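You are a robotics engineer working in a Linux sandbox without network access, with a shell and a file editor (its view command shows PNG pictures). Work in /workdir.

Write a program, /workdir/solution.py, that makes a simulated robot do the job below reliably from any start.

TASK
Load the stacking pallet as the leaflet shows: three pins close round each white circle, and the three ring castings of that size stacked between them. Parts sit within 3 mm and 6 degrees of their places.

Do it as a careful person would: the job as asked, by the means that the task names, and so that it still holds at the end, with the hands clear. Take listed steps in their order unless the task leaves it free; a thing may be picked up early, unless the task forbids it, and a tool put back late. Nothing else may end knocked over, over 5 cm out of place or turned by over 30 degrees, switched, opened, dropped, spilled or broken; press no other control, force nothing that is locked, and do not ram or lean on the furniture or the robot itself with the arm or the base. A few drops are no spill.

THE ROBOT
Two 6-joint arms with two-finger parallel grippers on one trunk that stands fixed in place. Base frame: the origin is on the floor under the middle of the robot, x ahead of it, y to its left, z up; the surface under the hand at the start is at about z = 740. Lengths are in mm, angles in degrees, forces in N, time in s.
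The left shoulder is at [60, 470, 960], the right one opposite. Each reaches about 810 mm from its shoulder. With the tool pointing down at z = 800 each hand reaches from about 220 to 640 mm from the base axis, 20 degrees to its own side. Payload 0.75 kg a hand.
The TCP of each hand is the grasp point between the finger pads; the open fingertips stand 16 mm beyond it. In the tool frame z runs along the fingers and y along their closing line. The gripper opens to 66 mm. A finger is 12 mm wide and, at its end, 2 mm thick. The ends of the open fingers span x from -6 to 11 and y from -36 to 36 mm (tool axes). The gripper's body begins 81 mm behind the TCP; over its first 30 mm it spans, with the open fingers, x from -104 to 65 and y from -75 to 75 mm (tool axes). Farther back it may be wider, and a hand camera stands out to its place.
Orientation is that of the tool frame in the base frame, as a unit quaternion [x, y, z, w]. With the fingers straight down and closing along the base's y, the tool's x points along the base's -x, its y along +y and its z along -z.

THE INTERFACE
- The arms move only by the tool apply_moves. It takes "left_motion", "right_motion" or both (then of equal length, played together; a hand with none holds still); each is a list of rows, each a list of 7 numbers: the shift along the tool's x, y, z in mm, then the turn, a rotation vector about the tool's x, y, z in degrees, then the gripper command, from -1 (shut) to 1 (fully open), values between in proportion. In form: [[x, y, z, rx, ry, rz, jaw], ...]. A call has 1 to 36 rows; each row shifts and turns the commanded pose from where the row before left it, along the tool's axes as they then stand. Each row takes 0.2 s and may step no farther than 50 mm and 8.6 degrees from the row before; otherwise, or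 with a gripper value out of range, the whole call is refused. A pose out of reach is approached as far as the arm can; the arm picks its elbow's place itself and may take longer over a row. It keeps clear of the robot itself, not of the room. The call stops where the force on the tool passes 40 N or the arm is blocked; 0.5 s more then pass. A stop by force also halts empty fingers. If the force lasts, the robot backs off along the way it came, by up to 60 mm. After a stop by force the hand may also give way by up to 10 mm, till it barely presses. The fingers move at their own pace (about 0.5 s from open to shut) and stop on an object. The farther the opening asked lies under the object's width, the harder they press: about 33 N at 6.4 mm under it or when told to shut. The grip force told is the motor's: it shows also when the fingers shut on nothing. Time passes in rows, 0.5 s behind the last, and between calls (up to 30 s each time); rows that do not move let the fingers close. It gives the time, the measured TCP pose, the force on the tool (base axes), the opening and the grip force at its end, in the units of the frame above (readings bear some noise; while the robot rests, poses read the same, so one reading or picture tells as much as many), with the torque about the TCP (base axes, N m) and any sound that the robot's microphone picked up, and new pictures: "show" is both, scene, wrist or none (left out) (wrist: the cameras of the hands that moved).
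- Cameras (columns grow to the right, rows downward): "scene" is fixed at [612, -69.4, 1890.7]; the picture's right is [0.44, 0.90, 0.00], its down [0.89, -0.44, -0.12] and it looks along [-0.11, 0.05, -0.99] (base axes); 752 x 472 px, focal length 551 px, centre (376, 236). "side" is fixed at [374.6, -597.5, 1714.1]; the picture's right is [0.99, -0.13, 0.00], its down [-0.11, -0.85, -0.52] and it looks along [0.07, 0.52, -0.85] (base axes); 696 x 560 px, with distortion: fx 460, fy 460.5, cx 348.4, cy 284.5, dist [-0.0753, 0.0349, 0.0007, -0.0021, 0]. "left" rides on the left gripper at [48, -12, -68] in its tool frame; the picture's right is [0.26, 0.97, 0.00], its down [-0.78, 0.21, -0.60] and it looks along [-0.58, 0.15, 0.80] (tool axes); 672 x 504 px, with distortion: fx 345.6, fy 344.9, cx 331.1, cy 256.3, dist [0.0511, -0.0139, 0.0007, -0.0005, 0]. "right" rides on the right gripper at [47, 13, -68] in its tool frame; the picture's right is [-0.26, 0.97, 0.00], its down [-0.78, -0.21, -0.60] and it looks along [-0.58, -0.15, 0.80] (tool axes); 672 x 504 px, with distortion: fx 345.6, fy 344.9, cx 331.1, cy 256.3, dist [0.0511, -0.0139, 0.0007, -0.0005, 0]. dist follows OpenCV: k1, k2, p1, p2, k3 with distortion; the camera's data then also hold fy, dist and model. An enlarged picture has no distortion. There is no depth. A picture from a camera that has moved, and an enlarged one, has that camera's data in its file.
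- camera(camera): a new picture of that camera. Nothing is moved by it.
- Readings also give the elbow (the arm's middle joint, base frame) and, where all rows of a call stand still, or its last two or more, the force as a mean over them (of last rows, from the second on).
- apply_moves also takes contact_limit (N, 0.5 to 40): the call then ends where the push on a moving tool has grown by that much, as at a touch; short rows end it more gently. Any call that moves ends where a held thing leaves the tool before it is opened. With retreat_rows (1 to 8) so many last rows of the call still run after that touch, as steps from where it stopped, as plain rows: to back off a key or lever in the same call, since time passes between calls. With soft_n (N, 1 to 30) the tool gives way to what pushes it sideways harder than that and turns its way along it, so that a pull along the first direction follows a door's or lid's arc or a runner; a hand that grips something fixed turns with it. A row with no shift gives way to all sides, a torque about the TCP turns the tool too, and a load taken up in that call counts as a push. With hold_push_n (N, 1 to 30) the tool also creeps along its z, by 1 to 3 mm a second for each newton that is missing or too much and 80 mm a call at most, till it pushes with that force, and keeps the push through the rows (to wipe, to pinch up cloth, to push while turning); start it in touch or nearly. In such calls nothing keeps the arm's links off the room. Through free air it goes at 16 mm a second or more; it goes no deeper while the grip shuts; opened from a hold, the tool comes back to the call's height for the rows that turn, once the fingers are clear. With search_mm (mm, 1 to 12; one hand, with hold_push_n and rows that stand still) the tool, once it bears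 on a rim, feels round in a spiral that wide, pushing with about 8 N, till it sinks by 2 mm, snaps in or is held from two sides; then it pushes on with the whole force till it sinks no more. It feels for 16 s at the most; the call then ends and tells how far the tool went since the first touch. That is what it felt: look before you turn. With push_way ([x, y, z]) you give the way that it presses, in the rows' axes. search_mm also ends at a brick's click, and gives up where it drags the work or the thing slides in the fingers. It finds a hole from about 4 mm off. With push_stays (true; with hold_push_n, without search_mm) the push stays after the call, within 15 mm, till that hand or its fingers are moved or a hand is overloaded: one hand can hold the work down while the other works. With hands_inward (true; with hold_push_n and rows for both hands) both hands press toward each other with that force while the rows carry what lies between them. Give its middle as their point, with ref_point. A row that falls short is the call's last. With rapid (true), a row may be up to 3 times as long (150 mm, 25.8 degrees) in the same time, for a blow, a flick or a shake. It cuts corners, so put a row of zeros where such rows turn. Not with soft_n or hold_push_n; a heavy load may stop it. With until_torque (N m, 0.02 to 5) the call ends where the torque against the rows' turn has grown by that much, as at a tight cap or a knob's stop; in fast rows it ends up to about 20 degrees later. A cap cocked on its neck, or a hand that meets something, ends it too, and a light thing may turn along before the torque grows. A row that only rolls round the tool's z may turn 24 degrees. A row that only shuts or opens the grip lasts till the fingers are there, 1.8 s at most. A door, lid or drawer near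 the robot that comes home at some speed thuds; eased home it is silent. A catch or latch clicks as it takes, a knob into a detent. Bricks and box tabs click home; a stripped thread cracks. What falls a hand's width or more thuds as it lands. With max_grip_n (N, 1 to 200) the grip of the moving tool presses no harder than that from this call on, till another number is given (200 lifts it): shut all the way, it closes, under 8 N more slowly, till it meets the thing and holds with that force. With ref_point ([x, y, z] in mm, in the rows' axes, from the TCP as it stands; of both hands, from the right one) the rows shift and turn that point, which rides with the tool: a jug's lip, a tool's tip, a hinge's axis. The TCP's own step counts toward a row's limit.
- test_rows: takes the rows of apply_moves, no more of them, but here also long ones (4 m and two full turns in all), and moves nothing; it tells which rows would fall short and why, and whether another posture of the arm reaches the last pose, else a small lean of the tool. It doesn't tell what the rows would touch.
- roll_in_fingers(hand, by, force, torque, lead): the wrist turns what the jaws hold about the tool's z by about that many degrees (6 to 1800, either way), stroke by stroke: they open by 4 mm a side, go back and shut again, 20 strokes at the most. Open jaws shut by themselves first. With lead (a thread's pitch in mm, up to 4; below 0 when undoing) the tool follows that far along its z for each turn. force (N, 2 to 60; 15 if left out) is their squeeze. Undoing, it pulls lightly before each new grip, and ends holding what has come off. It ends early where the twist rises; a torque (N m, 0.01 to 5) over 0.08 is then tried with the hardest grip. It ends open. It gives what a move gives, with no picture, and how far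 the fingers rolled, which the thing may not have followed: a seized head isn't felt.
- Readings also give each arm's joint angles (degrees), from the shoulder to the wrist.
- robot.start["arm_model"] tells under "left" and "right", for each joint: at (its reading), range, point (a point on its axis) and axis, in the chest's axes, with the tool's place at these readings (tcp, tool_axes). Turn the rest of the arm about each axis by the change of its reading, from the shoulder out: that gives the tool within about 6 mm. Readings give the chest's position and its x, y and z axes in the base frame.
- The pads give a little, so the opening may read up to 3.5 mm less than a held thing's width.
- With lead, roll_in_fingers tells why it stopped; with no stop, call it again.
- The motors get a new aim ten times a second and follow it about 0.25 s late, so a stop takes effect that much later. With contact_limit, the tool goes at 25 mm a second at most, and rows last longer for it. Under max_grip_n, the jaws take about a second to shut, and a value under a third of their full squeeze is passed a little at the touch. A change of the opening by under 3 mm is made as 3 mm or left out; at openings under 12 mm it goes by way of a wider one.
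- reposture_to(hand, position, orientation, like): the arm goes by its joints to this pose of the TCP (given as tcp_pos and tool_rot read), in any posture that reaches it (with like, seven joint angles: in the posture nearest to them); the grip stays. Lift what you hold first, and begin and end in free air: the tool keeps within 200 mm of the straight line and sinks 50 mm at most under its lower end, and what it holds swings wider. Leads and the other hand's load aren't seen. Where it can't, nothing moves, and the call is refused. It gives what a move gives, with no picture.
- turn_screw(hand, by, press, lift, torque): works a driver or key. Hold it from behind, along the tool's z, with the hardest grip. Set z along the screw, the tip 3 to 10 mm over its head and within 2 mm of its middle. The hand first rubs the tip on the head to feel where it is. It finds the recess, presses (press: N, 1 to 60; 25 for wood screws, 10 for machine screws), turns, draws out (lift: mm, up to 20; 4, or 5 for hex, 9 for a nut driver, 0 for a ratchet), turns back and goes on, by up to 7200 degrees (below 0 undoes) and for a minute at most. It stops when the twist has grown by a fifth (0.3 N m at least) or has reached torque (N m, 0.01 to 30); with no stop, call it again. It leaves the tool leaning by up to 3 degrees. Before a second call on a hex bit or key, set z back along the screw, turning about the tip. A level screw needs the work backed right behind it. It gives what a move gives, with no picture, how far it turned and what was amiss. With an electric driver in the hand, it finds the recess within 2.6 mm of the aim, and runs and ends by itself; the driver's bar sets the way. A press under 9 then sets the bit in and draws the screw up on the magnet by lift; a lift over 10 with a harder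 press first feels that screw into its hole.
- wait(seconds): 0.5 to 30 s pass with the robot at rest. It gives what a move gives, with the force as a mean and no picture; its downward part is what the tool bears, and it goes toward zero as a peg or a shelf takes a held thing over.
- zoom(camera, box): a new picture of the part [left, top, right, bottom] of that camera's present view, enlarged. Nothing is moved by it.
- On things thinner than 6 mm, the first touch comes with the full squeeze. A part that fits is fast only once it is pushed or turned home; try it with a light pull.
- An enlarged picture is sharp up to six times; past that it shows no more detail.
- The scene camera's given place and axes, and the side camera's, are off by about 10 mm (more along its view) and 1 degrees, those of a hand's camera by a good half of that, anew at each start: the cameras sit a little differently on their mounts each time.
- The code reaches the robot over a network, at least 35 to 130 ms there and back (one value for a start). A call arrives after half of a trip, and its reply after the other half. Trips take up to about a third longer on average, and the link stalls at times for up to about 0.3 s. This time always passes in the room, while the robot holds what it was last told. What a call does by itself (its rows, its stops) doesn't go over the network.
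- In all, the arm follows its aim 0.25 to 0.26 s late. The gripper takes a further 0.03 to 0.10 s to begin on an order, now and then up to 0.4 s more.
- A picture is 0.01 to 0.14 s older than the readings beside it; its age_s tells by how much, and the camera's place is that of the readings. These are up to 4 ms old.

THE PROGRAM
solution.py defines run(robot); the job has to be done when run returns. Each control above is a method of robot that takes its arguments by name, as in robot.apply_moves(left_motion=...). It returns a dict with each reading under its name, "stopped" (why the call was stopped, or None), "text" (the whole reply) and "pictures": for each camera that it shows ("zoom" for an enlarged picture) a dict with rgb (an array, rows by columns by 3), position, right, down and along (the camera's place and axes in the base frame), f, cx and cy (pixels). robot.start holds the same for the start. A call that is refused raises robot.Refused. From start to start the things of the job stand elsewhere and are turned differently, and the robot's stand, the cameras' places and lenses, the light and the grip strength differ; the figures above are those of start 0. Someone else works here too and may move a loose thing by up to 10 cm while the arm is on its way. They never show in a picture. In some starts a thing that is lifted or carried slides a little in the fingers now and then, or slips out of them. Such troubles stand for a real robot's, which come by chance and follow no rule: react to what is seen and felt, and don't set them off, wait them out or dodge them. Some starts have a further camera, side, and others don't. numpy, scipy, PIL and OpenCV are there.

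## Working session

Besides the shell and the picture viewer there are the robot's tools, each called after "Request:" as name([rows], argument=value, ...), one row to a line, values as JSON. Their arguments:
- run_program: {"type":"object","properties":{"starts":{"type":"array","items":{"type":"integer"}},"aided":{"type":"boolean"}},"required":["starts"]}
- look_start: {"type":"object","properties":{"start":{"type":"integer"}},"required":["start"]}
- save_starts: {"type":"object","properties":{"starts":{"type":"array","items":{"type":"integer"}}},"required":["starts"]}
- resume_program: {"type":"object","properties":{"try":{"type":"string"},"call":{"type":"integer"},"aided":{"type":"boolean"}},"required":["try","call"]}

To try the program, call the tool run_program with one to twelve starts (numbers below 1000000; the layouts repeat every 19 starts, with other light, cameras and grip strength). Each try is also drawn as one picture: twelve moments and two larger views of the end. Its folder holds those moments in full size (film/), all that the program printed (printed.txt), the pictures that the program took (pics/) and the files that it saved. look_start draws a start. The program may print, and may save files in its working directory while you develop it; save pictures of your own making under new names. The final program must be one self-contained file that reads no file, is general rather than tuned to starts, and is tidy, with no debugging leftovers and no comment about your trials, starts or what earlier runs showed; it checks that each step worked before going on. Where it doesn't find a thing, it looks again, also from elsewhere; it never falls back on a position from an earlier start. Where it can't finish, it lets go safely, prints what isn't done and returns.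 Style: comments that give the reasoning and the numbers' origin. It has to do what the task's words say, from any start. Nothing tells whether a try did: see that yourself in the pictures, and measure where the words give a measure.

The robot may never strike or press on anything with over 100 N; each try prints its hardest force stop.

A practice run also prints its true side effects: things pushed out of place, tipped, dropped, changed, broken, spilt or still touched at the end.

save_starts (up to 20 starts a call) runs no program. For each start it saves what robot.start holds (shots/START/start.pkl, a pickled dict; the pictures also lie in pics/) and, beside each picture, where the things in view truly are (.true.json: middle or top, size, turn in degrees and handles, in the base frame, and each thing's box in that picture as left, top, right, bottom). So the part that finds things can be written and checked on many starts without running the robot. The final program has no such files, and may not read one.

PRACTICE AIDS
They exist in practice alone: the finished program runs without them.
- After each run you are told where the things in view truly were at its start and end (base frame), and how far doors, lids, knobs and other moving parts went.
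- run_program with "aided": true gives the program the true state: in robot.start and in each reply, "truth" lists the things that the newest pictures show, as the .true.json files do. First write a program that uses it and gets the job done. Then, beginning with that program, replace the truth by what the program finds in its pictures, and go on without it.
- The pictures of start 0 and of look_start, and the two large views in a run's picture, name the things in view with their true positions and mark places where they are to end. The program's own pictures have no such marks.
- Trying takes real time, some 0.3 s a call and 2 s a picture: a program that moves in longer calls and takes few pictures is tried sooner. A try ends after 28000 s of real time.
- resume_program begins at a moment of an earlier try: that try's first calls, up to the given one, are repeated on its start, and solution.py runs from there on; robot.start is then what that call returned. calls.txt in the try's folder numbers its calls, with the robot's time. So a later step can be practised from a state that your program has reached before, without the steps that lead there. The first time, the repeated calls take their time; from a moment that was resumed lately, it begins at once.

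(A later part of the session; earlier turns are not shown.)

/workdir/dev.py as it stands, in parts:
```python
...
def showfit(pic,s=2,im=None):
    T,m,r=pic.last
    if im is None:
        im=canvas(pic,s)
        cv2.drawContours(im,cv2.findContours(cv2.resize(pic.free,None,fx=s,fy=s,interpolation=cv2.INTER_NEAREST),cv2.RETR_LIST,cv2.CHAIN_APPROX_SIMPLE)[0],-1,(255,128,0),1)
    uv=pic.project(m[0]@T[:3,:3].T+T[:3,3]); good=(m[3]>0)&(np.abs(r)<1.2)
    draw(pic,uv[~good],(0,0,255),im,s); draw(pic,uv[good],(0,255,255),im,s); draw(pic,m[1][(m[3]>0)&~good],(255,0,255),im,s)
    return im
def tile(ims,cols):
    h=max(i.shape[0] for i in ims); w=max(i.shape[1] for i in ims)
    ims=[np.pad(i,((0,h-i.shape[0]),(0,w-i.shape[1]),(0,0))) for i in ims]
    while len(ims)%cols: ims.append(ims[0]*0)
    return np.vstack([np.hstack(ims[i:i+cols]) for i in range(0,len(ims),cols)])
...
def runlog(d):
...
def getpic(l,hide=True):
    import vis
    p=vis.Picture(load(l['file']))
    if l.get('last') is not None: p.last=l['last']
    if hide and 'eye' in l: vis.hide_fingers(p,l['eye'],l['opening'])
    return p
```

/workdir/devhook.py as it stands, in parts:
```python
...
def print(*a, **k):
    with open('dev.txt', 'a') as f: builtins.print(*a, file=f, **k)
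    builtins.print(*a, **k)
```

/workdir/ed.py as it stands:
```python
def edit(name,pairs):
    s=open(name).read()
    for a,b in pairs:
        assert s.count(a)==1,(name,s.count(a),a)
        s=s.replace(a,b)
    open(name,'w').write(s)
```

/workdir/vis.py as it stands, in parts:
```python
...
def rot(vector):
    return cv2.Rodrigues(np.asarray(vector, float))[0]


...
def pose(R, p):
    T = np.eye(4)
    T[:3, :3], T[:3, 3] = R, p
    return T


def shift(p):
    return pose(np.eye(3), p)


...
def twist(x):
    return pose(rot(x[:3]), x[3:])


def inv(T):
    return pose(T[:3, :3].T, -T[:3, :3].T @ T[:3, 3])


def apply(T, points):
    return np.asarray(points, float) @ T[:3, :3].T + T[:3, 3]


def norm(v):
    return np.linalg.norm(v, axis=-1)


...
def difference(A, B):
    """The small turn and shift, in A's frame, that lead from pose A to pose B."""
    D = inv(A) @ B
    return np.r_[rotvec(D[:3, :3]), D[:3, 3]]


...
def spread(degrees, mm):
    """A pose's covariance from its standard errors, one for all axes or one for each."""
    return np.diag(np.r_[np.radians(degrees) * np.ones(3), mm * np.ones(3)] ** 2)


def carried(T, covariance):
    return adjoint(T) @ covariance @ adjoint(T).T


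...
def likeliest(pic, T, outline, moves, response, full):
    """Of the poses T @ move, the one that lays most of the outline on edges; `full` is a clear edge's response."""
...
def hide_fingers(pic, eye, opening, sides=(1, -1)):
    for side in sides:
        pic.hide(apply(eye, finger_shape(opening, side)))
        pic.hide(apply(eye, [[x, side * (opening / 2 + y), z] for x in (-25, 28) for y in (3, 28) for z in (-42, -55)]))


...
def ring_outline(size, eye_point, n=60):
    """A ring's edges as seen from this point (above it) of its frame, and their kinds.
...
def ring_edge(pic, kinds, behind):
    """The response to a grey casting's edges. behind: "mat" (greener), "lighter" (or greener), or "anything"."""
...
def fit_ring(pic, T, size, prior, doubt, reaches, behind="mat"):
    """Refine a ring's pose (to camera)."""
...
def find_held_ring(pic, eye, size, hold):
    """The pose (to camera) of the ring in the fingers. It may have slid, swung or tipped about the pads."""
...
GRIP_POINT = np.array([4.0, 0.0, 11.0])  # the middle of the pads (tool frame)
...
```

```bash
cd /workdir && cat arm.py
```

```text
# ----------------------------------------------------------------------------
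# An arm: soft joints with friction, and readings that are a little off.
# ----------------------------------------------------------------------------

class Trouble(Exception):
    """A step did not work; the message says what was seen or felt. lost_at: where a pin was last, if one has gone."""

    def __init__(self, message, lost_at=None):
        super().__init__(message)
        self.lost_at = lost_at


MAX_OPENING = 66.0
EMPTY_OPENING = 5.0  # the thinnest thing held, a small ring's wall, reads about 10
PARK_RADIUS, PARK_Z = 220.0, 1040.0
SAFE_Z = PINS_TOP_Z + 27  # with room for a held pin to slide, or a fallen one to stand on its spigot, and for the readings' error


def tool_axes(heading, tilt):
    """Fingers down, leaning `tilt` toward `heading`; the closing line stays level, the camera trails."""
    return rot(Z * heading) @ rot(Y * (np.pi - tilt))


def tilt_of(tool):
    return np.arctan2(-tool[2, 0], -tool[2, 2])


class Arm:
    def __init__(self, robot, name):
        self.robot, self.name = robot, name
        model = robot.start["arm_model"][name]
        points = np.array(model["point"])
        self.shoulder = points[1] + robot.start["chest position"]
        self.outward = np.sign(self.shoulder[1])
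        self.links = norm(np.diff([points[1], points[3], points[5], model["tcp"]], axis=0))
        self.hull = hull_of(hand_points(MAX_OPENING, -self.outward))
        self.take_readings(robot.start)
        # The shoulder's reading counts from the upper arm's main tube, not from the line to the elbow.
        self.shoulder_limit = np.radians(model["range"][1][1] - model["at"][1]) + self.joints(self.read)[1]

        self.jaw = MAX_OPENING
        self.part, self.hold = None, None  # the kind of part in the fingers, and the tool's pose in its frame
        self.leaflet = None
        self.eye = inv(Picture(robot.start["pictures"][name]).pose) @ self.read  # tool to camera

        # Rows are relative to the commanded pose, which isn't told, so it is tracked here.
        self.aim, self.in_step = None, False
        self.trim = np.zeros(6)  # what each joint's lead turned out to need beyond the expected
        self.side = np.zeros(6)  # which way each joint last moved, -1 to 1

        # A Kalman filter learns from every picture how the true pose differs from the read one (see error_terms).
        sigma = np.r_[np.radians([2.5] * 6 + [1.5] * 4 + [2.0] * 3), np.diag(spread(1.0, 8.0)) ** 0.5,
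                      np.diag(spread(0.7, 3.0)) ** 0.5, np.diag(spread(0.3, 1.0)) ** 0.5]
        self.error, self.error_covariance = np.zeros(len(sigma)), np.diag(sigma ** 2)
        self.last_seen = self.read

    def take_readings(self, reply):
        self.read = pose(Rotation.from_quat(reply[self.name + "_tool_rot"]).as_matrix(), reply[self.name + "_tcp_pos"])
        self.opening = reply[self.name + "_opening"]
        self.angles = reply[self.name + "_joint angles"]
        self.force = np.array(reply[self.name + "_contact_force"])  # DEV

    @property
    def load(self):
        return 0.0 if self.part is None else self.part.mass

    # -- Kinematics: waist, shoulder, elbow, and a wrist whose three axes meet.

    def joints(self, T):
        """The joint angles for a pose, or for an array of poses."""
        upper, fore, hand = self.links
        w = T[..., :3, 3] - T[..., :3, 2] * hand - self.shoulder
        d = np.minimum(norm(w), upper + fore - 0.01)
        line = np.arctan2(norm(w[..., :2]), w[..., 2])
        a = line - np.arccos((upper ** 2 + d * d - fore ** 2) / (2 * upper * d))
        b = line + np.arccos((fore ** 2 + d * d - upper ** 2) / (2 * fore * d))
        waist = np.arctan2(w[..., 1], w[..., 0])
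        side = np.stack([-np.sin(waist), np.cos(waist), 0 * waist], -1)
        along = np.stack([np.sin(b) * np.cos(waist), np.sin(b) * np.sin(waist), np.cos(b)], -1)
        R = np.stack([np.cross(side, along), side, along], -2) @ T[..., :3, :3]
        return np.stack([waist, a, b - a, np.arctan2(R[..., 1, 2], R[..., 0, 2]), np.arccos(np.clip(R[..., 2, 2], -1, 1)),
                         np.arctan2(R[..., 2, 1], -R[..., 2, 0])], -1)

    def chain(self, q):
        """The tool's pose, and the turn and shift (base axes, at the TCP) that each joint gives it."""
        T, axes, points = shift(self.shoulder), [], []
        for angle, axis, length in zip(q, (Z, Y, Y, Z, Y, Z), (0, *self.links[:2], 0, 0, self.links[2])):
            axes.append(T[:3, :3] @ axis)
            points.append(T[:3, 3])
            T = T @ pose(rot(axis * angle), 0) @ shift(Z * length)
        return T, np.vstack([np.transpose(axes), np.cross(axes, T[:3, 3] - np.array(points)).T])

    def strain(self, T):
        """0 for an easy pose, 1 at the end of what the arm moves well in, 1.4 at the end of what it can do."""
        _, shoulder, elbow, forearm, wrist, hand = np.degrees(self.joints(T)).T
        return np.max([0 * elbow, (55 - elbow) / 30, 1 + (shoulder - np.degrees(self.shoulder_limit) + 4) / 10,
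                       (elbow - 135) / 15, (40 - wrist) / 22, (wrist - 105) / 15, (abs(forearm) - 60) / 55,
                       (abs(hand) - 100) / 45, (300 - norm((T[..., :3, 3] - self.shoulder)[..., :2]).T) / 80], axis=0).T

    # -- Read and true poses

    def error_terms(self, T):
        """What may part the true pose from the read one, as columns of turn and shift at the TCP.

        An offset of each joint; the give of the pitch joints under the arm's weight and under a load;
        the place of the arm's base; that of the tool on the wrist; and a local remainder.
        """
        q = self.joints(T)
        J = self.chain(q)[1]
        upper, fore, hand = np.sin(q[1]), np.sin(q[1] + q[2]), np.hypot(T[0, 2], T[1, 2])
        weight = J[:, [1, 1, 2, 4]] * [upper, fore, fore, hand]
        load = J[:, [1, 2, 4]] * [upper + fore, fore, hand] * self.load / 2
        return np.hstack([J, weight, load, adjoint(shift(self.shoulder - T[:3, 3])), adjoint(pose(T[:3, :3], 0)), np.eye(6)])

    def to_true(self, T):
        e = self.error_terms(T) @ self.error
        return pose(rot(e[:3]) @ T[:3, :3], T[:3, 3] + e[3:])

    def to_read(self, T):
        guess = T
        for _ in range(3):
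            e = self.error_terms(guess) @ self.error
            guess = pose(rot(-e[:3]) @ T[:3, :3], T[:3, 3] - e[3:])
        return guess

    def rough_reads(self, tools):
        """As to_read for a smooth series of poses, from the errors at five of them."""
        marks = np.unique(np.linspace(0, len(tools) - 1, 5).astype(int))
        errors = np.array([self.error_terms(T) @ self.error for T in tools[marks]])
        e = np.column_stack([np.interp(np.arange(len(tools)), marks, column) for column in errors.T])
        reads = tools.copy()
        reads[:, :3, :3] = Rotation.from_rotvec(-e[:, :3]).as_matrix() @ tools[:, :3, :3]
        reads[:, :3, 3] -= e[:, 3:]
        return reads

    @property
    def tool(self):
        return self.to_true(self.read)

    @property
    def camera(self):
        return self.tool @ inv(self.eye)

    def doubt(self, part):
        """How unsure the camera's pose is, as the covariance of the part's pose in its own frame."""
        # The remainder drifts as the arm moves: about 1 mm and 0.3 degrees over a hand's width.
        moved = difference(self.last_seen, self.read)
        way = min(norm(moved[3:]) / 100 + norm(moved[:3]) / 0.5, 3.0)
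        self.error_covariance[-6:, -6:] += spread(0.3, 1.0) * (way + 0.02)
        self.last_seen = self.read
        H = self.error_terms(self.read)
        return carried(inv(part) @ shift(self.tool[:3, 3]), H @ self.error_covariance @ H.T)

    def learn(self, part, fit, part_doubt=0.0):
        """Take in that the part, whose pose is known to within part_doubt, was seen at fit.pose."""
        seen, expected = part @ inv(fit.pose) @ self.eye, self.tool
        surprise = np.r_[rotvec(seen[:3, :3] @ expected[:3, :3].T), seen[:3, 3] - expected[:3, 3]]
        # The readings' own steps are 0.1 degrees and 0.1 mm.
        noise = carried(shift(-expected[:3, 3]) @ part, fit.covariance + part_doubt) + spread(0.1, 0.15)
        H, P = self.error_terms(self.read), self.error_covariance
        gain = P @ H.T @ np.linalg.inv(H @ P @ H.T + noise)
        self.error, self.error_covariance = self.error + gain @ surprise, P - gain @ H @ P

    def bearing(self, point):
        return np.arctan2(*(point - self.shoulder)[1::-1])

    def overview(self, point, heading, tilt):
        """A pose from which the camera has some 70 mm round a point in view, clear of the fingers.

        For a far point the hand stays back: in a stretched arm the joints' friction reads as a great force.
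        """
        T = pose(tool_axes(heading, tilt), point) @ shift(-Z * 160)
        poses = [shift(-around(back, np.degrees(self.bearing(point)))) @ T for back in range(0, 121, 20)]
        return min(poses, key=lambda U: max(self.strain(self.to_read(U)), 0.8))

    def look(self):
        pic = Picture(self.robot.camera(camera=self.name)["pictures"][self.name])
        # The pads give, so round a part the fingers stand a little wider than they read.
        hide_fingers(pic, self.eye, self.opening + 2 * (self.part is not None))
        return pic

    # -- Moving

    def lead(self, q):
        """By how much the command must differ from the joints' place, for weight and for friction (measured).

        The friction is taken at three quarters of its size: falling short is soon mended, overshooting swings on.
        """
        upper, fore, hand = np.sin(q[1]), np.sin(q[1] + q[2]), np.sin(q[1] + q[2] + q[4])
        own = np.array([0, 0.5 + 1.1 * upper, 0.55 * fore, 0, 0, 0])
        extra = np.array([0, 0.64 * (upper + fore) + 0.42 * hand, 0.74 * fore + 0.5 * hand, 0, 3.0 * hand, 0])
        friction = np.array([0.22, 0.33 + 0.33 * abs(upper), 0.27, 0.08, 0.0, 0.1])
        return np.radians(friction * self.side - own - extra * self.load) + self.trim

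    def send(self, rows):
        """Play rows; False if the call was cut short."""
        command = 2 * self.jaw / MAX_OPENING - 1
        for k in range(0, len(rows), 36):
            try:
                reply = self.robot.apply_moves(**{self.name + "_motion": [[*map(float, row), command] for row in rows[k:k + 36]]})
                self.take_readings(reply)
                cut = reply["stopped"] or "short" in reply["text"]
                self.reply = reply  # DEV
                if cut: print("CUT", self.name, str(reply["stopped"])[:90], [l for l in reply["text"].split("\n") if "short" in l], self.opening, self.read[:3, 3])  # DEV
            except self.robot.Refused:
                cut = True
                print("REFUSED")  # DEV
            empty = self.part is not None and self.opening < EMPTY_OPENING
            if cut or empty:
                self.aim, self.in_step = None, False
            if empty:
                lost, self.part = self.part, None
                raise Trouble("the %s slipped out of the %s hand" % (lost.name, self.name), self.tool[:3, 3] if lost is PIN else None)
            if cut:
                return False
        return True

    def take_command(self):
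        """Give an absolute command, a little above where the tool is; after it the commanded pose is known."""
        q = self.joints(shift(Z * 3) @ self.read)
        self.trim = np.zeros(6)
        self.aim = self.chain(q + self.lead(q))[0]
        try:
            self.take_readings(self.robot.reposture_to(hand=self.name, position=self.aim[:3, 3].tolist(), like=list(self.angles),
                                                       orientation=Rotation.from_matrix(self.aim[:3, :3]).as_quat().tolist()))
        except self.robot.Refused as e:
            print("REFUSED", e)  # DEV
            # The estimate will do until the next travel.
            return
        self.in_step = True
        self.retrim()

    def retrim(self):
        q = self.joints(self.read)
        self.trim = self.trim + wrap(self.joints(self.aim) - q) - self.lead(q)

    def follow(self, path, free=True):
        """Lead the tool through these read poses, one a row.

        free: nothing is touched at the end, so what is missing there belongs to the next move's lead.
        """
        before = self.joints(self.read)
        if self.aim is None:
            # After a stop the command is set back to about where the tool is.
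            self.aim = self.chain(before + self.lead(before))[0]
        rows = []
        if self.strain(np.array(path)).max() > 1.4: print("STRAIN", self.name, self.strain(np.array(path)).max(), np.degrees(self.joints(path[self.strain(np.array(path)).argmax()])), path[-1][:3, 3])  # DEV
        for T in path:
            q = self.joints(T)
            self.side = np.clip(self.side + wrap(q - before) / np.radians(0.15), -1, 1)
            before, aim = q, self.chain(q + self.lead(q))[0]
            whole = difference(self.aim, aim)
            for left in range(int(max(norm(whole[3:]) / 49, np.degrees(norm(whole[:3])) / 8.3)) + 1, 0, -1):
                # Tiny rows drift; in whole tenths the robot plays exactly what is tracked here.
                step = difference(self.aim, aim) / left
                rows.append(np.round(np.r_[step[3:], np.degrees(step[:3])], 1))
                self.aim = self.aim @ pose(rot(np.radians(rows[-1][3:])), rows[-1][:3])
        if not self.send(rows + [np.zeros(6)]):
            raise Trouble("the %s arm was stopped on its way" % self.name)
        if free:
            self.retrim()

    def line(self, T, speed=15.0, free=True):
        """Straight to a true pose, at about `speed` mm a row, easing out so that the joints don't coast on."""
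        start, goal = self.read, self.to_read(T)
        step = difference(start, goal)
        n = int(max(norm(step[3:]), norm(step[:3]) * 300) / speed * 1.3) + 1
        self.follow([start @ twist(step * np.sin(np.pi / 2 * k / n)) for k in range(1, n + 1)], free)

    def offset(self, T, point):
        """How far a point of the tool is from where it would be at T (base axes)."""
        return apply(self.tool, point) - apply(T, point)

    def settle(self, T, point, within, speed, tries=4):
        """Go to a true pose in free air and correct until the point is `within` mm of its place across."""
        for _ in range(tries):
            self.line(T, speed)
            d = self.offset(T, point)
            if norm(d[:2]) < within and abs(d[2]) < 3 and norm(difference(self.tool, T)[:3]) < np.radians(1.2):
                break

    def touch_down(self, T):
        """Lower the tool to a true pose, and on until it rests on something: trailing by 5 mm, it presses with about 2 N."""
        for depth in (6, 10, 14, 18):
            self.line(shift(-Z * depth) @ T, 4, free=False)
            print("  touch", depth, self.offset(T, GRIP_POINT))  # DEV
            if self.offset(T, GRIP_POINT)[2] + depth > 5:
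                break

    def grip(self, opening):
        self.jaw = opening
        self.send([np.zeros(6)])

    def let_go(self, opening):
        """Open the fingers. In the same row the command drops what bore the load and pressed on the part, or the hand would spring."""
        self.part, self.jaw, self.side = None, opening, np.zeros(6)
        self.follow([self.read], free=False)

    def outer_points(self, T):
        """The corners of the hand and of what it holds, for a pose or an array of poses."""
        points = self.hull if self.part is None else np.vstack([self.hull, apply(inv(self.hold), self.part.hull)])
        return points @ T[..., :3, :3].swapaxes(-1, -2) + T[..., None, :3, 3]

    def lowest(self, T):
        return self.outer_points(T)[:, 2].min()

    def into_leaflet(self, T):
        """How far the hand would have to draw back to keep 20 mm from the leaflet."""
        if self.leaflet is None:
            return np.zeros(T.shape[:-2])
        x, y, z = np.moveaxis(apply(inv(self.leaflet), self.outer_points(T)), -1, 0)
        return np.max(x + 20 - z / np.tan(LEAFLET_SLOPE) - 3 * np.maximum(abs(y) - LEAFLET_HALF - 20, 0), axis=-1, initial=0)

    def raised(self, T):
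        return shift(Z * max(SAFE_Z - self.lowest(T), 0)) @ T

    def backed(self, T):
        """Leaning 30 degrees at most and drawn back along the fingers to above the pins: the camera has the place in view."""
        T = T @ pose(rot(Y * (tilt_of(T) - np.clip(tilt_of(T), -np.pi / 6, np.pi / 6))), 0)
        return T @ shift(Z * max(SAFE_Z - self.lowest(T), 0) / T[2, 2])

    def travel(self, T):
        """To a true pose: straight up to above the pins, over by the joints, and straight down."""
        if not self.in_step:
            if self.lowest(self.tool) < SAFE_Z - 10:
                self.line(self.raised(self.tool))
            self.take_command()
        corners = [self.read] + [self.to_read(U) for U in (self.raised(self.tool), self.raised(T), T)]
        floor = min(self.lowest(corners[1]), self.lowest(corners[2]))
        path = []
        for leg, (A, B) in enumerate(zip(corners, corners[1:])):
            a, b, step = self.joints(A), self.joints(B), difference(A, B)
            rows = max(norm(step[3:]) / 30, np.degrees(np.abs(b - a).max()) / 5)
            n = int(rows * 1.3) + 2 if rows > 0.05 else 0
            for share in (1 - np.cos(np.pi * np.arange(1, n + 1) / max(n, 1))) / 2:
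                if leg == 1:
                    U = self.chain(a + (b - a) * share)[0]
                    U = shift(Z * max(floor - self.lowest(U), 0)) @ U
                    path.append(shift(-X * min(self.into_leaflet(U), norm(step[3:]) * min(share, 1 - share))) @ U)
                else:
                    path.append(A @ twist(step * share))
        if path:
            self.follow(path)

    def park(self):
        """Folded and swung 60 degrees outward: clear of the other arm, and of the scene camera's view of the mat."""
        bearing = self.outward * 60
        place = self.shoulder * [1, 1, 0] + around(PARK_RADIUS, bearing) + Z * PARK_Z
        if norm(self.read[:3, 3] - place) > 30:
            self.travel(self.to_true(pose(tool_axes(np.radians(bearing), 0), place)))
```

```bash
cd /workdir && python3 - <<'E'
import glob,re,numpy as np
from collections import Counter
rows=[]
for f in sorted(glob.glob('runs/02[2-9]_*/dev.txt')+glob.glob('runs/030_*/dev.txt')):
    part=None;k=0
    for n,line in enumerate(open(f)):
        if line.startswith('plan'): part=line.split()[1]; 
        m=re.match(r'  held (\d+) ([\d.]+) \[(.*?)\] \[(.*?)\]',line)
        if m:
            a=list(map(float,m[3].split())); t=list(map(float,m[4].split()))
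            if part!='pin' and (float(m[2])<0.6 or max(map(abs,a))>4): print(f[5:-8],k,part,line.strip())
            rows.append((part=='pin',float(m[2]))); k+=1
rows=np.array(rows)
for p in (0,1):
    s=rows[rows[:,0]==p,1]; print(p,len(s),(s<0.6).mean(),(s<0.5).mean())
E
```

```text
024_start12 52 small held 66 0.86 [-0.7 -7.2] [ 7.  -1.  -0.2] SLID
024_start13 55 small held 62 0.85 [ 0.4 -4.3] [ 4.   1.3 -0.2] SLID
024_start14 61 small held 61 0.85 [ 0.  -5.7] [ 1.9 -1.  -1. ]
024_start4 65 small held 35 0.44 [-3.6 -1.2] [ 6.2  0.5 -5.9] SLID
024_start4 66 small held 37 0.46 [-4.   0.2] [ 7.9  1.1 -7.9] SLID
024_start8 65 small held 28 0.38 [-4.2  4.8] [ 6.9  0.1 -4. ] SLID
024_start8 66 small held 65 0.92 [-0.5 -6.7] [ 4.7  1.2 -0.3] SLID
025_start14 61 small held 61 0.84 [-0.3 -5.7] [ 5.2 -1.1 -1. ] SLID
025_start6 63 small held 54 0.59 [ 0.9 -1.6] [-0.4  0.1  1.1]
025_start8 65 small held 61 0.86 [ 0.4 -5.2] [ 0.9 -0.6 -0.6]
026_start19 50 small held 58 0.77 [-0.  -4.7] [ 5.  -1.  -0.5] SLID
026_start21 59 small held 59 0.8 [ 0.  -5.5] [-0.  -0.2 -4.8] SLID
026_start23 49 medium held 31 0.37 [-3.6  8. ] [ 7.   0.6 -8.6] SLID
026_start24 51 medium held 38 0.44 [0.2 4.3] [ 6.7  0.4 -5.2] SLID
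026_start26 55 medium held 29 0.38 [2.1 3.5] [ 1.9 -0.2 -1.3]
026_start26 61 small held 35 0.48 [ 0.7 -0.2] [ 3.8 -1.3 -0.3] SLID
027_start27 65 small held 56 0.77 [ 0.3 -5.6] [-0.  -0.9 -0.3]
027_start28 95 medium held 47 0.59 [-0.1  0.4] [-0.1  0.1  0. ]
027_start28 96 medium held 45 0.56 [-0.2  0.2] [ 0.  -0.1 -0. ]
027_start28 101 medium held 48 0.59 [-0.3  0. ] [-0.1 -0.   0. ]
027_start28 104 medium held 48 0.59 [-0.3  0.3] [-0.1  0.1  0.1]
027_start28 106 medium held 46 0.57 [-0.3  0.2] [-0.1  0.2  0.1]
027_start28 107 medium held 47 0.58 [-0.2  0. ] [-0.  0.  0.]
027_start28 108 medium held 46 0.57 [-0.1  0.7] [-0.1  0.2  0. ]
027_start28 113 medium held 48 0.59 [-0.3  0.5] [-0.1  0.2  0.2]
027_start28 117 medium held 47 0.58 [-0.2  0.1] [0. 0. 0.]
027_start28 128 medium held 47 0.59 [-0.1  0.4] [-0.1  0.1  0.1]
027_start30 50 small held 61 0.81 [-0.1 -5.4] [-0.3 -1.  -0.5]
027_start31 46 medium held 67 0.81 [ 0.  -8.6] [ 0.2  0.4 -0.5]
028_start21 66 small held 65 0.8 [-0.4 -7.1] [ 0.5  0.6 -1.1]
028_start32 58 small held 71 0.86 [-0.1 -5.3] [-0.9  1.3 -0. ]
028_start34 66 small held 62 0.82 [-0.1 -5.6] [-0.2 -0.9 -0.7]
029_start37 62 small held 66 0.89 [-0.8 -4.9] [-0.7  1.2  0.1]
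029_start39 56 medium held 68 0.85 [-0.7 -7.4] [ 0.5  0.4 -0.3]
029_start40 61 small held 65 0.86 [ 0.7 -4.3] [-0.1  0.1  0.1]
030_start43 54 medium held 24 0.26 [-6.  -2.6] [ 5.8  0.9 -9.6] SLID
030_start43 55 medium held 21 0.28 [-0.8 -5.8] [ 8.1  0.3 -0.1] SLID
030_start43 56 medium held 25 0.32 [ 0.1 -6.3] [ 8.7  0.3 -0.2] SLID
030_start43 57 medium held 22 0.29 [ 0.1 -4.7] [6.  0.2 0.8] SLID
030_start43 58 medium held 29 0.39 [ 0.8 -5.6] [8.6 0.  0.2] SLID
030_start43 59 medium held 30 0.4 [ 0.9 -4.7] [8.1 0.2 0.6] SLID
030_start43 60 medium held 24 0.32 [-0.2 -4.5] [6.6 0.3 0.5] SLID
030_start43 61 medium held 25 0.33 [ 0.5 -4.7] [7.9 0.2 0.4] SLID
030_start43 62 medium held 28 0.37 [ 0.1 -5.1] [7.7 0.6 0.4] SLID
030_start43 63 medium held 25 0.34 [ 0.2 -4.3] [7.7 0.6 0.4] SLID
030_start43 64 medium held 33 0.37 [-5.2 -6.6] [ 5.1  1.1 -7.8] SLID
030_start43 66 medium held 71 0.85 [  0.3 -10.1] [ 1.9  0.7 -0.8]
030_start44 46 medium held 60 0.77 [ 0.4 -4.5] [-0.7 -0.2 -0.8]
030_start45 53 medium held 62 0.87 [ 0.1 -6.8] [ 1.4 -0.7 -1.1]
030_start45 67 small held 36 0.58 [0.2 0.1] [-0.1 -0.   0.1]
030_start46 65 small held 69 0.88 [-0.1 -5.4] [-0.4 -1.1 -0.5]
030_start47 59 small held 65 0.83 [ 0.1 -5. ] [-0.6 -1.  -0.4]
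030_start48 61 medium held 79 0.89 [-0.5 -5.5] [-0.1 -0.4 -0.6]
030_start48 68 small held 28 0.39 [-9.4 -7.9] [ 4.3  2.2 -7.1] SLID
030_start49 52 small held 66 0.86 [-0.  -6.3] [-0.4 -1.   0.1]
030_start50 46 medium held 68 0.83 [ 0.6 -6.2] [-0.2  0.5 -0.9]
030_start51 56 small held 71 0.85 [ 1. -7.] [ 0.8 -0.8 -1.1]
030_start52 63 small held 60 0.82 [ 0. -6.] [-0.4  1.2 -0.1]
0 2148 0.014432029795158287 0.008845437616387336
1 2049 0.008784773060029283 0.004880429477794046
```

```bash
cd /workdir && cat plan.py
```

```text
# ----------------------------------------------------------------------------
# Planning: which arm, leaning how far and which way, has room and reach.
# ----------------------------------------------------------------------------

PICK_GAP = 19.0  # the fingers stand this much wider than what they are to take
LYING_GAP = 11.0  # a pin that lies may be close to a wall
RELEASE_GAP = 8.0  # they open by this much to let go; there is little room between the pins
TILTS = np.radians(np.r_[0:24:6, 24:49:3])  # at 52 degrees the hand's camera would be as low as the fingertips
FINGER_CORNER = np.array([8.8, 0.0, 16.0])  # the lowest corner of leaning fingers (tool frame)


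def pin_hold(tilt, depth):
    """The tool's pose in a pin's frame, with the pads' middle this far below the top."""
    R = tool_axes(0, tilt)
    return pose(R, [0, 0, -depth] - R @ GRIP_POINT)


class Part:
    """A pin (size None) or a ring (size 0 to 2).

    holds: the ways to hold it while it is upright, each as the tool's pose in its frame and a cost (see best_stance).
    """

    def __init__(self, name, size, radius, height):
        self.name, self.size, self.radius, self.height = name, size, radius, height
        self.bore = 0.0 if size is None else BORE_R[size]
        self.mass = 7.2e-6 * np.pi * (radius ** 2 - self.bore ** 2) * height  # kg, of iron
        rim = around(radius, np.arange(16) * 22.5)
        self.hull = np.vstack([rim, rim - Z * height])
        # Convex pieces that cover the part with a millimetre to spare, and leave a ring's bore open.
        self.pieces = [self.hull * [1.15, 1.15, 1]] if size is None else [
            np.vstack([around(r, [a, a + 20]) - Z * z for r in (self.bore - 1, radius + 1.5) for z in (0, height)]) for a in range(0, 360, 20)]
        self.holds = []
        for tilt in TILTS:
            R, cost = tool_axes(0, tilt), 1.5 * (1 - np.cos(tilt))  # other things alike, an upright hand is better
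            if size is None:
                # On the straight part of the shank; the deeper hold leaves more of it should the pin slide.
                self.holds += [(pin_hold(tilt, 26), cost), (pin_hold(tilt, 20), cost + 0.7)]
                continue
            # By the wall, the fingertips level with the underside. A leaning finger crosses the bore on a
            # slant, so it goes in ahead of the middle; leaning too far, it no longer lies flat on the wall.
            if height * np.tan(tilt + 0.2) < self.bore:
                for side in (1, -1):
                    corner = [8 * np.tan(tilt) - 5 * np.cos(2 * tilt), side * (radius + self.bore) / 2, 0.5 - height]
                    self.holds.append((pose(R, corner - R @ FINGER_CORNER), cost))
            # Across the outside, if the fingers open that far: this reaches farthest, the more so with the very tips.
            if 2 * radius < MAX_OPENING - 5 and tilt > np.radians(25):
                self.holds += [(pose(R, [x, 0, 0.5 - height] - R @ FINGER_CORNER), cost + extra) for x, extra in ((-1, 1), (-10, 4))]

    def by_wall(self, hold):
        return self.bore > 0 and abs(hold[1, 3]) > self.bore / 2

    def opening(self, hold, gap=0.0):
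        """The fingers' opening round the part, held so, with this gap."""
        return min((self.radius - self.bore if self.by_wall(hold) else 2 * self.radius) + gap, MAX_OPENING)


PIN = Part("pin", None, PIN_R, PIN_LENGTH)
RINGS = [Part(name + " ring", size, RING_R[size], RING_H) for size, name in enumerate(("large", "medium", "small"))]

# A pin that lies is taken from above, so at about 90 degrees to its axis, with the hand's camera over its spigot
# (angles above 0) or over its top. The nearer to its top and to 45 degrees, the easier it is to stand it up.
LYING_HOLDS = [(pin_hold(np.radians(side * angle), depth), 0.0) for side in (1, -1)
               for depth, angles in ((20, range(42, 133, 6)), (33, range(54, 133, 12)), (46, range(54, 133, 12))) for angle in angles]


def box_points(xs, ys, zs, step=7.0):
    lines = [np.linspace(a, b, int(abs(b - a) / step) + 2) for a, b in (xs, ys, zs)]
    grid = np.stack(np.meshgrid(*lines, indexing="ij"), -1)
    shell = np.ones(grid.shape[:3], bool)
    shell[1:-1, 1:-1, 1:-1] = False
    return grid[shell]


@lru_cache(maxsize=None)
def hand_points(opening, camera_side):
    """Points on the gripper's surface (tool frame): fingers, their carriages, rail, housing and camera."""
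    parts = [box_points((-35, 40), (-75, 75), (-111, -75)), box_points((-104, -35), (-30, 30), (-150, -81), 10.0),
             box_points((38, 68), (-2 * camera_side, 27 * camera_side), (-111, -61), 5.0)]
    for side in (1, -1):
        parts.append(box_points((-27, 33), (side * opening / 2, side * (opening / 2 + 28)), (-81, -50)))
        for z in np.arange(16, -50, -3.0):
            a, b, d, c = finger_shape(opening, side, [z])
            parts += [np.linspace(p, q, int(norm(q - p) / 3) + 1, endpoint=False) for p, q in ((a, b), (b, c), (c, d), (d, a))]
    return np.vstack(parts)


class Ground:
    """Maps (1 mm cells) of the height that the hand must stay above, with all things grown by each margin."""
    MARGINS = (1.5, 3.5, 9.0)
    CORNER, SHAPE = np.array([100, -760]), (850, 1520)

    def __init__(self, slabs, pins, rings):
        """slabs: corners of flat tops. pins: middles of tops. rings: (part, middle of the top)."""
        maps = []
        for margin in self.MARGINS:
            heights = np.full(self.SHAPE, TABLE_Z, np.float32)
            things = [(corners[0, 2], corners, 0, 0) for corners in slabs]
            things += [(p[2] + margin - 2, p, PIN_R + margin, -1) for p in pins]
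            things += [(p[2], p, (part.radius + part.bore) / 2, part.radius - part.bore + 2 * margin)
                       for part, p in rings]
            for top, place, radius, width in sorted(things, key=lambda thing: thing[0]):
                cells = np.round((place[..., :2] - self.CORNER)[..., ::-1] * 16).astype(np.int32)
                if radius:
                    cv2.circle(heights, cells.tolist(), round(radius * 16), float(top), round(width), shift=4)
                else:
                    cv2.fillConvexPoly(heights, cells, float(top), shift=4)
                    cv2.polylines(heights, [cells], True, float(top), round(2 * margin), shift=4)
            maps.append(heights)
        self.heights = np.stack(maps, -1)

    def is_free(self, xy, radius):
        cells = np.round(xy + np.vstack([around(r, np.arange(0, 360, 10)) for r in np.arange(radius, 0, -8)])[:, :2] - self.CORNER).astype(int)
        return self.heights[cells[:, 0], cells[:, 1], -1].max() <= TABLE_Z

    def shortfall(self, tools, points):
        """For each of these tool poses about one place, and each margin, by how much the hand is too low."""
        i, j = np.maximum(tools[0, :2, 3] - self.CORNER - 200, 0).astype(int)
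        lowest = np.min(points @ tools[::6, 2, :3].T + tools[::6, 2, 3], axis=1)
        points = points[lowest < self.heights[i:i + 400:4, j:j + 400:4, -1].max()]
        at = points @ tools[:, :3, :3].transpose(0, 2, 1) + tools[:, None, :3, 3]
        cells = np.clip(np.round(at[..., :2] - self.CORNER).astype(int), 0, np.subtract(self.SHAPE, 1))
        return np.max(self.heights[cells[..., 0], cells[..., 1]] - at[..., 2:], axis=1, initial=0)


Stance = namedtuple("Stance", "cost place drop")

TURNS = np.radians(np.arange(-120, 121, 4))  # of the hand's heading from the arm's
TURN_POSES = np.array([flat_pose(0, 0, 0, turn) for turn in TURNS])


def best_stance(arm, ground, hold, place, may_turn, openings, may_drop, most_strain, setbacks):
    """How the arm best has a part, held so, at this place; with may_turn, turned any way about the part's axis.

    may_drop: how far above the place the hand may have to stop for want of room.
    setbacks: how often this step has gone wrong; each time other arms, places, leans and headings are favoured.
    """
    turns, places = np.zeros(1), place[None]
    if may_turn:
        turns, places = TURNS, place @ flat_pose(0, 0, 0, arm.bearing(place[:3, 3])) @ TURN_POSES
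    tools = places @ hold
    reads, tool = arm.rough_reads(tools), tools[0]
    strain = np.max([arm.strain(reads @ inv(tool) @ T) for T in (tool, arm.raised(tool), arm.backed(tool))], axis=0)
    easy = np.flatnonzero(strain < most_strain)
    easy = easy[arm.into_leaflet(tools[easy]) == 0]
    if len(easy) == 0:
        return Stance(np.inf, None, 0.0)
    low = ground.shortfall(tools[easy], np.vstack([hand_points(opening, -arm.outward) for opening in openings]))
    drop = np.minimum(low[:, 1], may_drop)
    low = np.clip(low - drop[:, None], 0, 10)
    # Counted alike: an arm at half its strain, a margin of 3.5 mm not kept, and a fall of 4 mm.
    cost = 4 * strain[easy] ** 2 + low @ [0, 0.1, 0.04] + drop / 4 + 0.1 * turns[easy] ** 2
    cost += min(setbacks, 3) * 0.3 * (1 + np.sin(2.4 * setbacks + arm.outward + places[0, 1, 3] / 40 + 5 * tilt_of(hold) + 3 * turns[easy]))
    cost[low[:, 0] > 0] = np.inf
    best = cost.argmin()
    return Stance(cost[best], places[easy[best]], drop[best])
```

```bash
cd /workdir && cat > t31.py <<'E'
import sys; from dev import *; import vis; from vis import *
def wide(pic, eye, size, hold):
    prior = eye @ inv(hold)
    pads = shift(apply(hold, GRIP_POINT))
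    doubt = carried(pads, spread(np.array([4, 4, 0.1]), np.array([5, 1.5, 3])))
    fits=[]
    for pitch in (0,-8,8,-16,16,-24,24):
        T0 = prior @ pads @ twist(np.radians([0,pitch,0,0,0,0])) @ inv(pads)
        moves = np.array([pads @ shift([x, 0, z]) @ twist(np.radians([droop, p, 0, 0, 0, 0])) @ inv(pads)
                      for x in np.arange(-12, 12.1, 1.5) for z in np.arange(-7.5, 4.6, 1.5)
                      for droop in (-8, -4, 0, 4, 8) for p in (-2, 2)])
        outline, kinds = ring_outline(size, inv(T0)[:3, 3])
        T=likeliest(pic, T0, outline, moves, ring_edge(pic, kinds, "lighter"), 0.3)
        f=fit_ring(pic, T, size, T0, doubt, (12, 6, 3, 2), "lighter"); fits.append((f,pic.last))
    f,pic.last=max(fits,key=lambda f:f[0].hits)
    return f,[f.hits for f,_ in fits]
ims=[]
for run,idx in [('024_start4',[65,66]),('024_start8',[65]),('026_start23',[49]),('026_start24',[51]),('026_start26',[55,61]),('030_start43',[54,55,56]),('030_start48',[68]),('027_start28',[96])]:
    S=[l for l in runlog('runs/'+run) if l['tag']=='held']
    for i in idx:
        l=S[i]; p=getpic(l,False); hide_fingers(p,l['eye'],l['opening']+2); size=['large','medium','small'].index(l['part'].split()[0])
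        t=time.time(); f,h=wide(p,l['eye'],size,l['hold']); d=difference(l['eye']@inv(l['hold']),f.pose)
        print(run,i,f.hits,round(f.share,2),np.degrees(d[:2]),d[3:],h,round(time.time()-t,1), 'next:', [ (S[j]['part'], np.degrees(difference(S[j]['eye']@inv(S[j]['hold']),S[j]['fit'])[:2])) for j in (i+1,) if j<len(S)])
        ims.append(showfit(p,s=1)[:400])
cv2.imwrite('v/a.png',cv2.resize(tile(ims,4),None,fx=0.75,fy=0.75,interpolation=cv2.INTER_AREA))
E
python3 t31.py
```

```text
024_start4 65 64 0.83 [-0.47 -6.12] [ 2.45 -0.96 -1.07] [64, 64, 28, 31, 27, 26, 28] 0.5 next: [('small ring', array([-3.95,  0.24]))]
024_start4 66 61 0.8 [-0.45 -6.32] [ 2.47 -0.94 -1.04] [40, 61, 36, 61, 19, 25, 41] 0.4 next: [('small ring', array([-0.32, -0.46]))]
024_start8 65 55 0.82 [ 0.44 -1.87] [4.43 1.39 0.06] [54, 55, 33, 20, 20, 18, 23] 0.4 next: [('small ring', array([-0.49, -6.67]))]
026_start23 49 73 0.91 [ 0.32 12.65] [ 0.77 -0.21 -0.7 ] [30, 15, 73, 15, 73, 12, 38] 0.4 next: [('medium ring', array([0.19, 0.21]))]
026_start24 51 70 0.93 [-0.33 -0.62] [3.16 1.04 0.21] [70, 70, 38, 24, 27, 28, 26] 0.4 next: [('medium ring', array([-0.38, -0.56]))]
026_start26 55 59 0.77 [ 0.58 -0.33] [ 2.17 -1.37 -0.06] [59, 24, 30, 15, 17, 10, 26] 0.4 next: [('medium ring', array([ 0.33, -0.66]))]
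026_start26 61 52 0.72 [ 0.36 -0.29] [ 3.51 -1.55 -0.06] [52, 52, 36, 13, 31, 14, 26] 0.4 next: [('small ring', array([ 0.14, -0.43]))]
030_start43 54 79 0.94 [ -0.35 -15.73] [ 0.03 -0.43 -1.35] [26, 79, 23, 79, 18, 79, 21] 0.4 next: [('medium ring', array([-0.84, -5.79]))]
030_start43 55 72 0.88 [ -0.65 -15.71] [ 0.16 -0.39 -1.53] [22, 72, 15, 71, 20, 35, 16] 0.4 next: [('medium ring', array([ 0.12, -6.34]))]
030_start43 56 70 0.85 [ -0.65 -15.84] [ 0.13 -0.4  -1.49] [18, 27, 23, 70, 20, 37, 21] 0.4 next: [('medium ring', array([ 0.1 , -4.71]))]
030_start48 68 61 0.92 [ -0.98 -15.05] [ 0.79  1.   -2.16] [31, 61, 18, 61, 18, 60, 33] 0.4 next: [('small ring', array([-0.31, -0.31]))]
027_start28 96 45 0.56 [-0.21  0.18] [ 0.06 -0.08 -0.07] [45, 28, 27, 25, 21, 19, 20] 0.4 next: [('medium ring', array([-0.23,  0.57]))]
```

View /workdir/v/a.png

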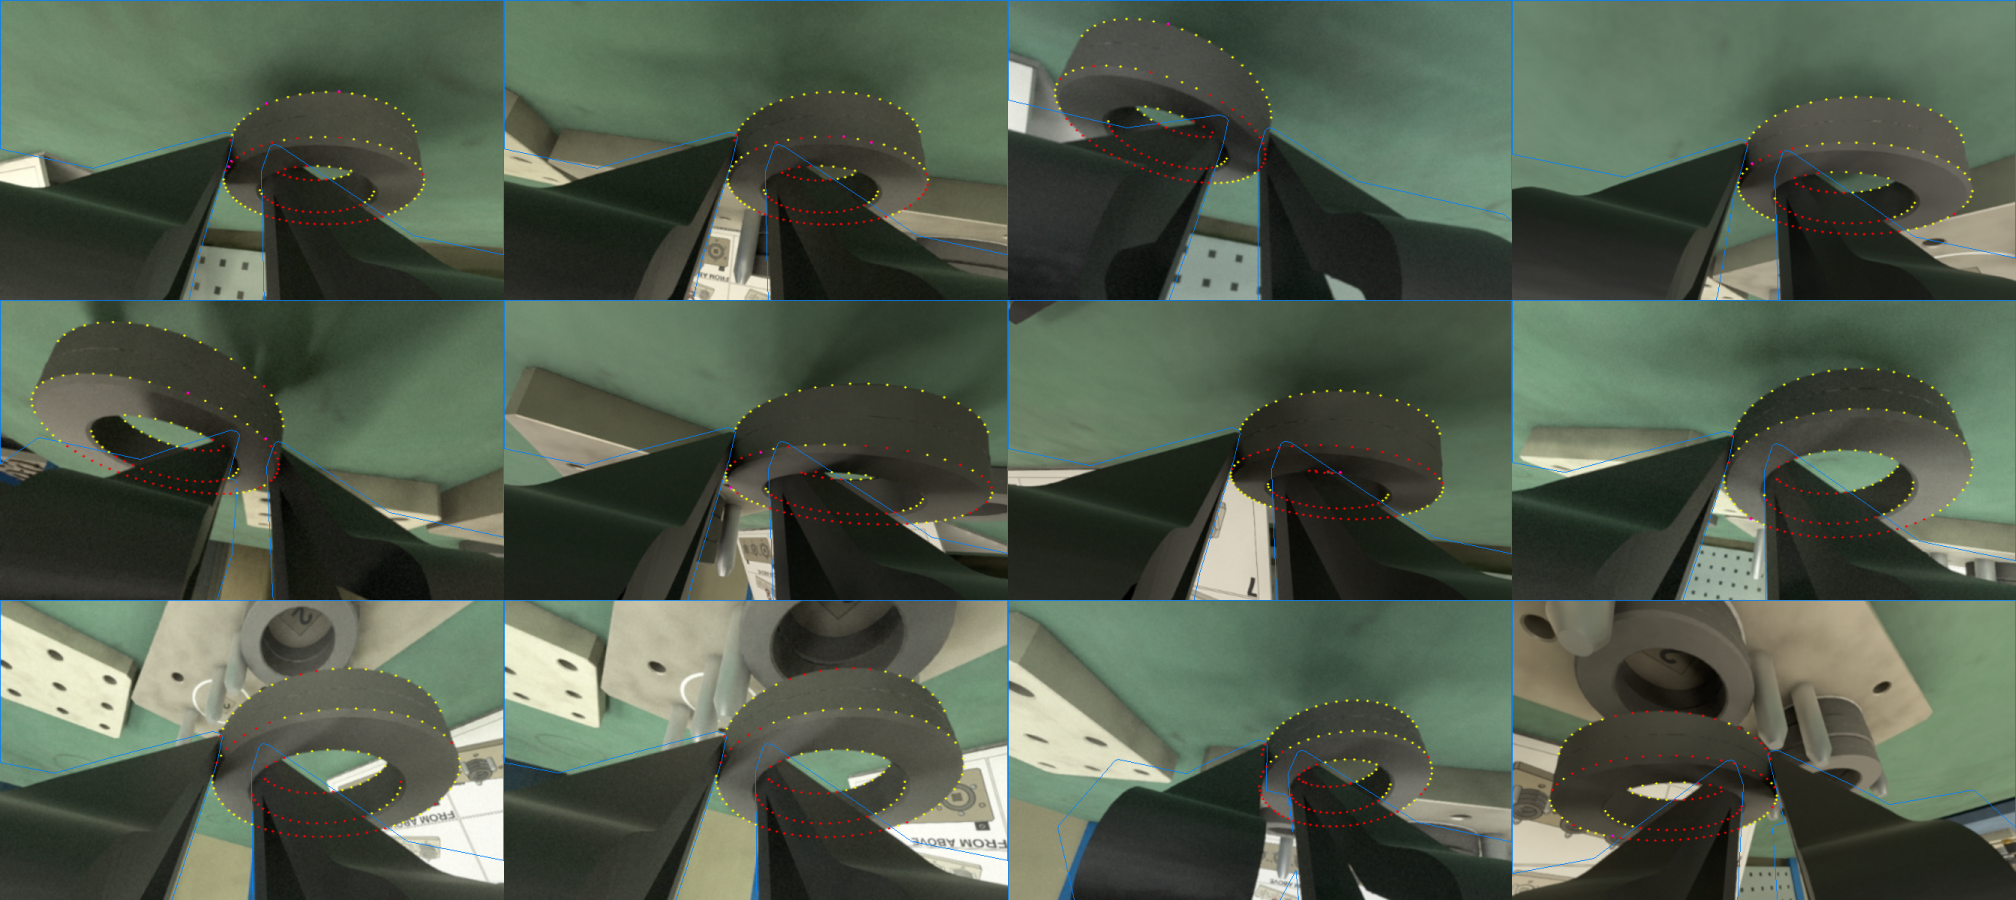

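```bash
cd /workdir && cp vis.py old/vis_030.py && cp job.py old/job_030.py && python3 - <<'E'
from ed import edit
edit('vis.py',[('''    prior = eye @ inv(hold)
    pads = shift(apply(hold, GRIP_POINT))
    # Sliding along the pads and swinging about the vertical both move it along the fingers' heading.
    moves = np.array([pads @ shift([x, 0, z]) @ twist(np.radians([droop, pitch, 0, 0, 0, 0])) @ inv(pads)
                      for x in np.arange(-9, 9.1, 1.5) for z in np.arange(-7.5, 3.1, 1.5)
                      for droop in (-8, -4, 0, 4, 8) for pitch in (-5, 0, 5)])
    outline, kinds = ring_outline(size, inv(prior)[:3, 3])
    doubt = carried(pads, spread(np.array([4, 4, 0.1]), np.array([5, 1.5, 3])))
    fits = [fit_ring(pic, T, size, prior, doubt, (12, 6, 3, 2), "lighter")
            for T in (prior, likeliest(pic, prior, outline, moves, ring_edge(pic, kinds, "lighter"), 0.3))]
    return max(fits, key=lambda fit: fit.hits)
''','''    held, pads = eye @ inv(hold), shift(apply(hold, GRIP_POINT))
    # Sliding along the pads and swinging about the vertical both move it along the fingers' heading.
    moves = np.array([pads @ shift([x, 0, z]) @ twist(np.radians([droop, pitch, 0, 0, 0, 0])) @ inv(pads)
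                      for x in np.arange(-12, 12.1, 1.5) for z in np.arange(-7.5, 4.6, 1.5)
                      for droop in (-8, -4, 0, 4, 8) for pitch in (-2, 2)])
    doubt = carried(pads, spread(np.array([4, 4, 0.1]), np.array([5, 1.5, 3])))
    fits = [fit_ring(pic, held, size, held, doubt, (12, 6, 3, 2), "lighter")]
    # The pads hold it least about their closing line, and its outline changes with that turn.
    for pitch in np.radians([0, -8, 8, -16, 16, -24, 24]):
        prior = held @ pads @ pose(rot(Y * pitch), 0) @ inv(pads)
        outline, kinds = ring_outline(size, inv(prior)[:3, 3])
        T = likeliest(pic, prior, outline, moves, ring_edge(pic, kinds, "lighter"), 0.3)
        fits.append(fit_ring(pic, T, size, prior, doubt, (12, 6, 3, 2), "lighter"))
    return max(fits, key=lambda fit: fit.hits)
''')])
E
cat > t32.py <<'E'
import sys; from dev import *; import vis; from vis import *
D=[]
for run in sorted(glob.glob('runs/030_*'))[int(sys.argv[1])::2]:
    S=[l for l in runlog(run) if l['tag']=='held']
    for i,l in enumerate(S):
        if l['part']=='pin' or not l['file']: continue
        p=getpic(l,False); hide_fingers(p,l['eye'],l['opening']+2); size=['large','medium','small'].index(l['part'].split()[0])
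        f=find_held_ring(p,l['eye'],size,l['hold']); d=difference(l['fit'],f.pose); D.append(np.r_[np.degrees(d[:2]),d[3:]])
        if norm(d[3:])>0.8 or norm(d[:2])>0.025 or f.share<0.6: print(run,i,l['part'],f.hits,round(f.share,2),np.degrees(d[:2]),d[3:])
D=np.array(D); print(len(D),np.median(abs(D),0),np.percentile(abs(D),95,0))
E
(python3 t32.py 0 > o1.txt 2>&1 & python3 t32.py 1 > o2.txt 2>&1; wait); cat o1.txt o2.txt
```

```text
runs/030_start43 54 medium ring 79 0.94 [  5.65 -13.13] [-5.38 -2.21  8.36]
runs/030_start43 55 medium ring 72 0.88 [ 0.18 -9.92] [-8.01 -0.65 -0.59]
runs/030_start43 56 medium ring 70 0.85 [-0.77 -9.5 ] [-8.61 -0.66 -0.33]
runs/030_start43 57 medium ring 65 0.79 [ 0.31 -9.29] [-6.06 -0.81 -1.07]
runs/030_start43 58 medium ring 69 0.84 [-0.42 -8.51] [-8.62 -0.63 -0.2 ]
runs/030_start43 59 medium ring 65 0.77 [-0.21 -8.56] [-8.06 -0.87 -0.5 ]
runs/030_start43 60 medium ring 71 0.84 [ 0.75 -8.82] [-6.67 -0.88 -0.66]
runs/030_start43 61 medium ring 69 0.82 [-0.04 -8.55] [-7.93 -0.88 -0.44]
runs/030_start43 62 medium ring 74 0.88 [ 0.33 -8.25] [-7.74 -1.26 -0.46]
runs/030_start43 63 medium ring 66 0.78 [ 0.72 -8.12] [-7.71 -1.3  -0.33]
runs/030_start43 64 medium ring 76 0.89 [ 5.55 -6.06] [-4.21 -2.37  7.22]
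runs/030_start43 78 small ring 93 0.88 [-0.1   5.26] [9.29 0.14 2.74]
runs/030_start45 52 medium ring 36 0.48 [-2.13 17.11] [10.31 -1.57  0.56]
runs/030_start45 67 small ring 36 0.58 [0. 0.] [0. 0. 0.]
223 [0. 0. 0. 0. 0.] [0.18 5.98 5.26 0.59 0.33]
runs/030_start48 68 small ring 61 0.92 [ 8.29 -7.07] [-2.78 -2.05  5.15]
runs/030_start50 52 small ring 63 0.79 [ 1.15 -2.45] [-2.31 -1.02 -0.09]
208 [0. 0. 0. 0. 0.] [0.02 0.04 0.01 0.01 0.02]
```

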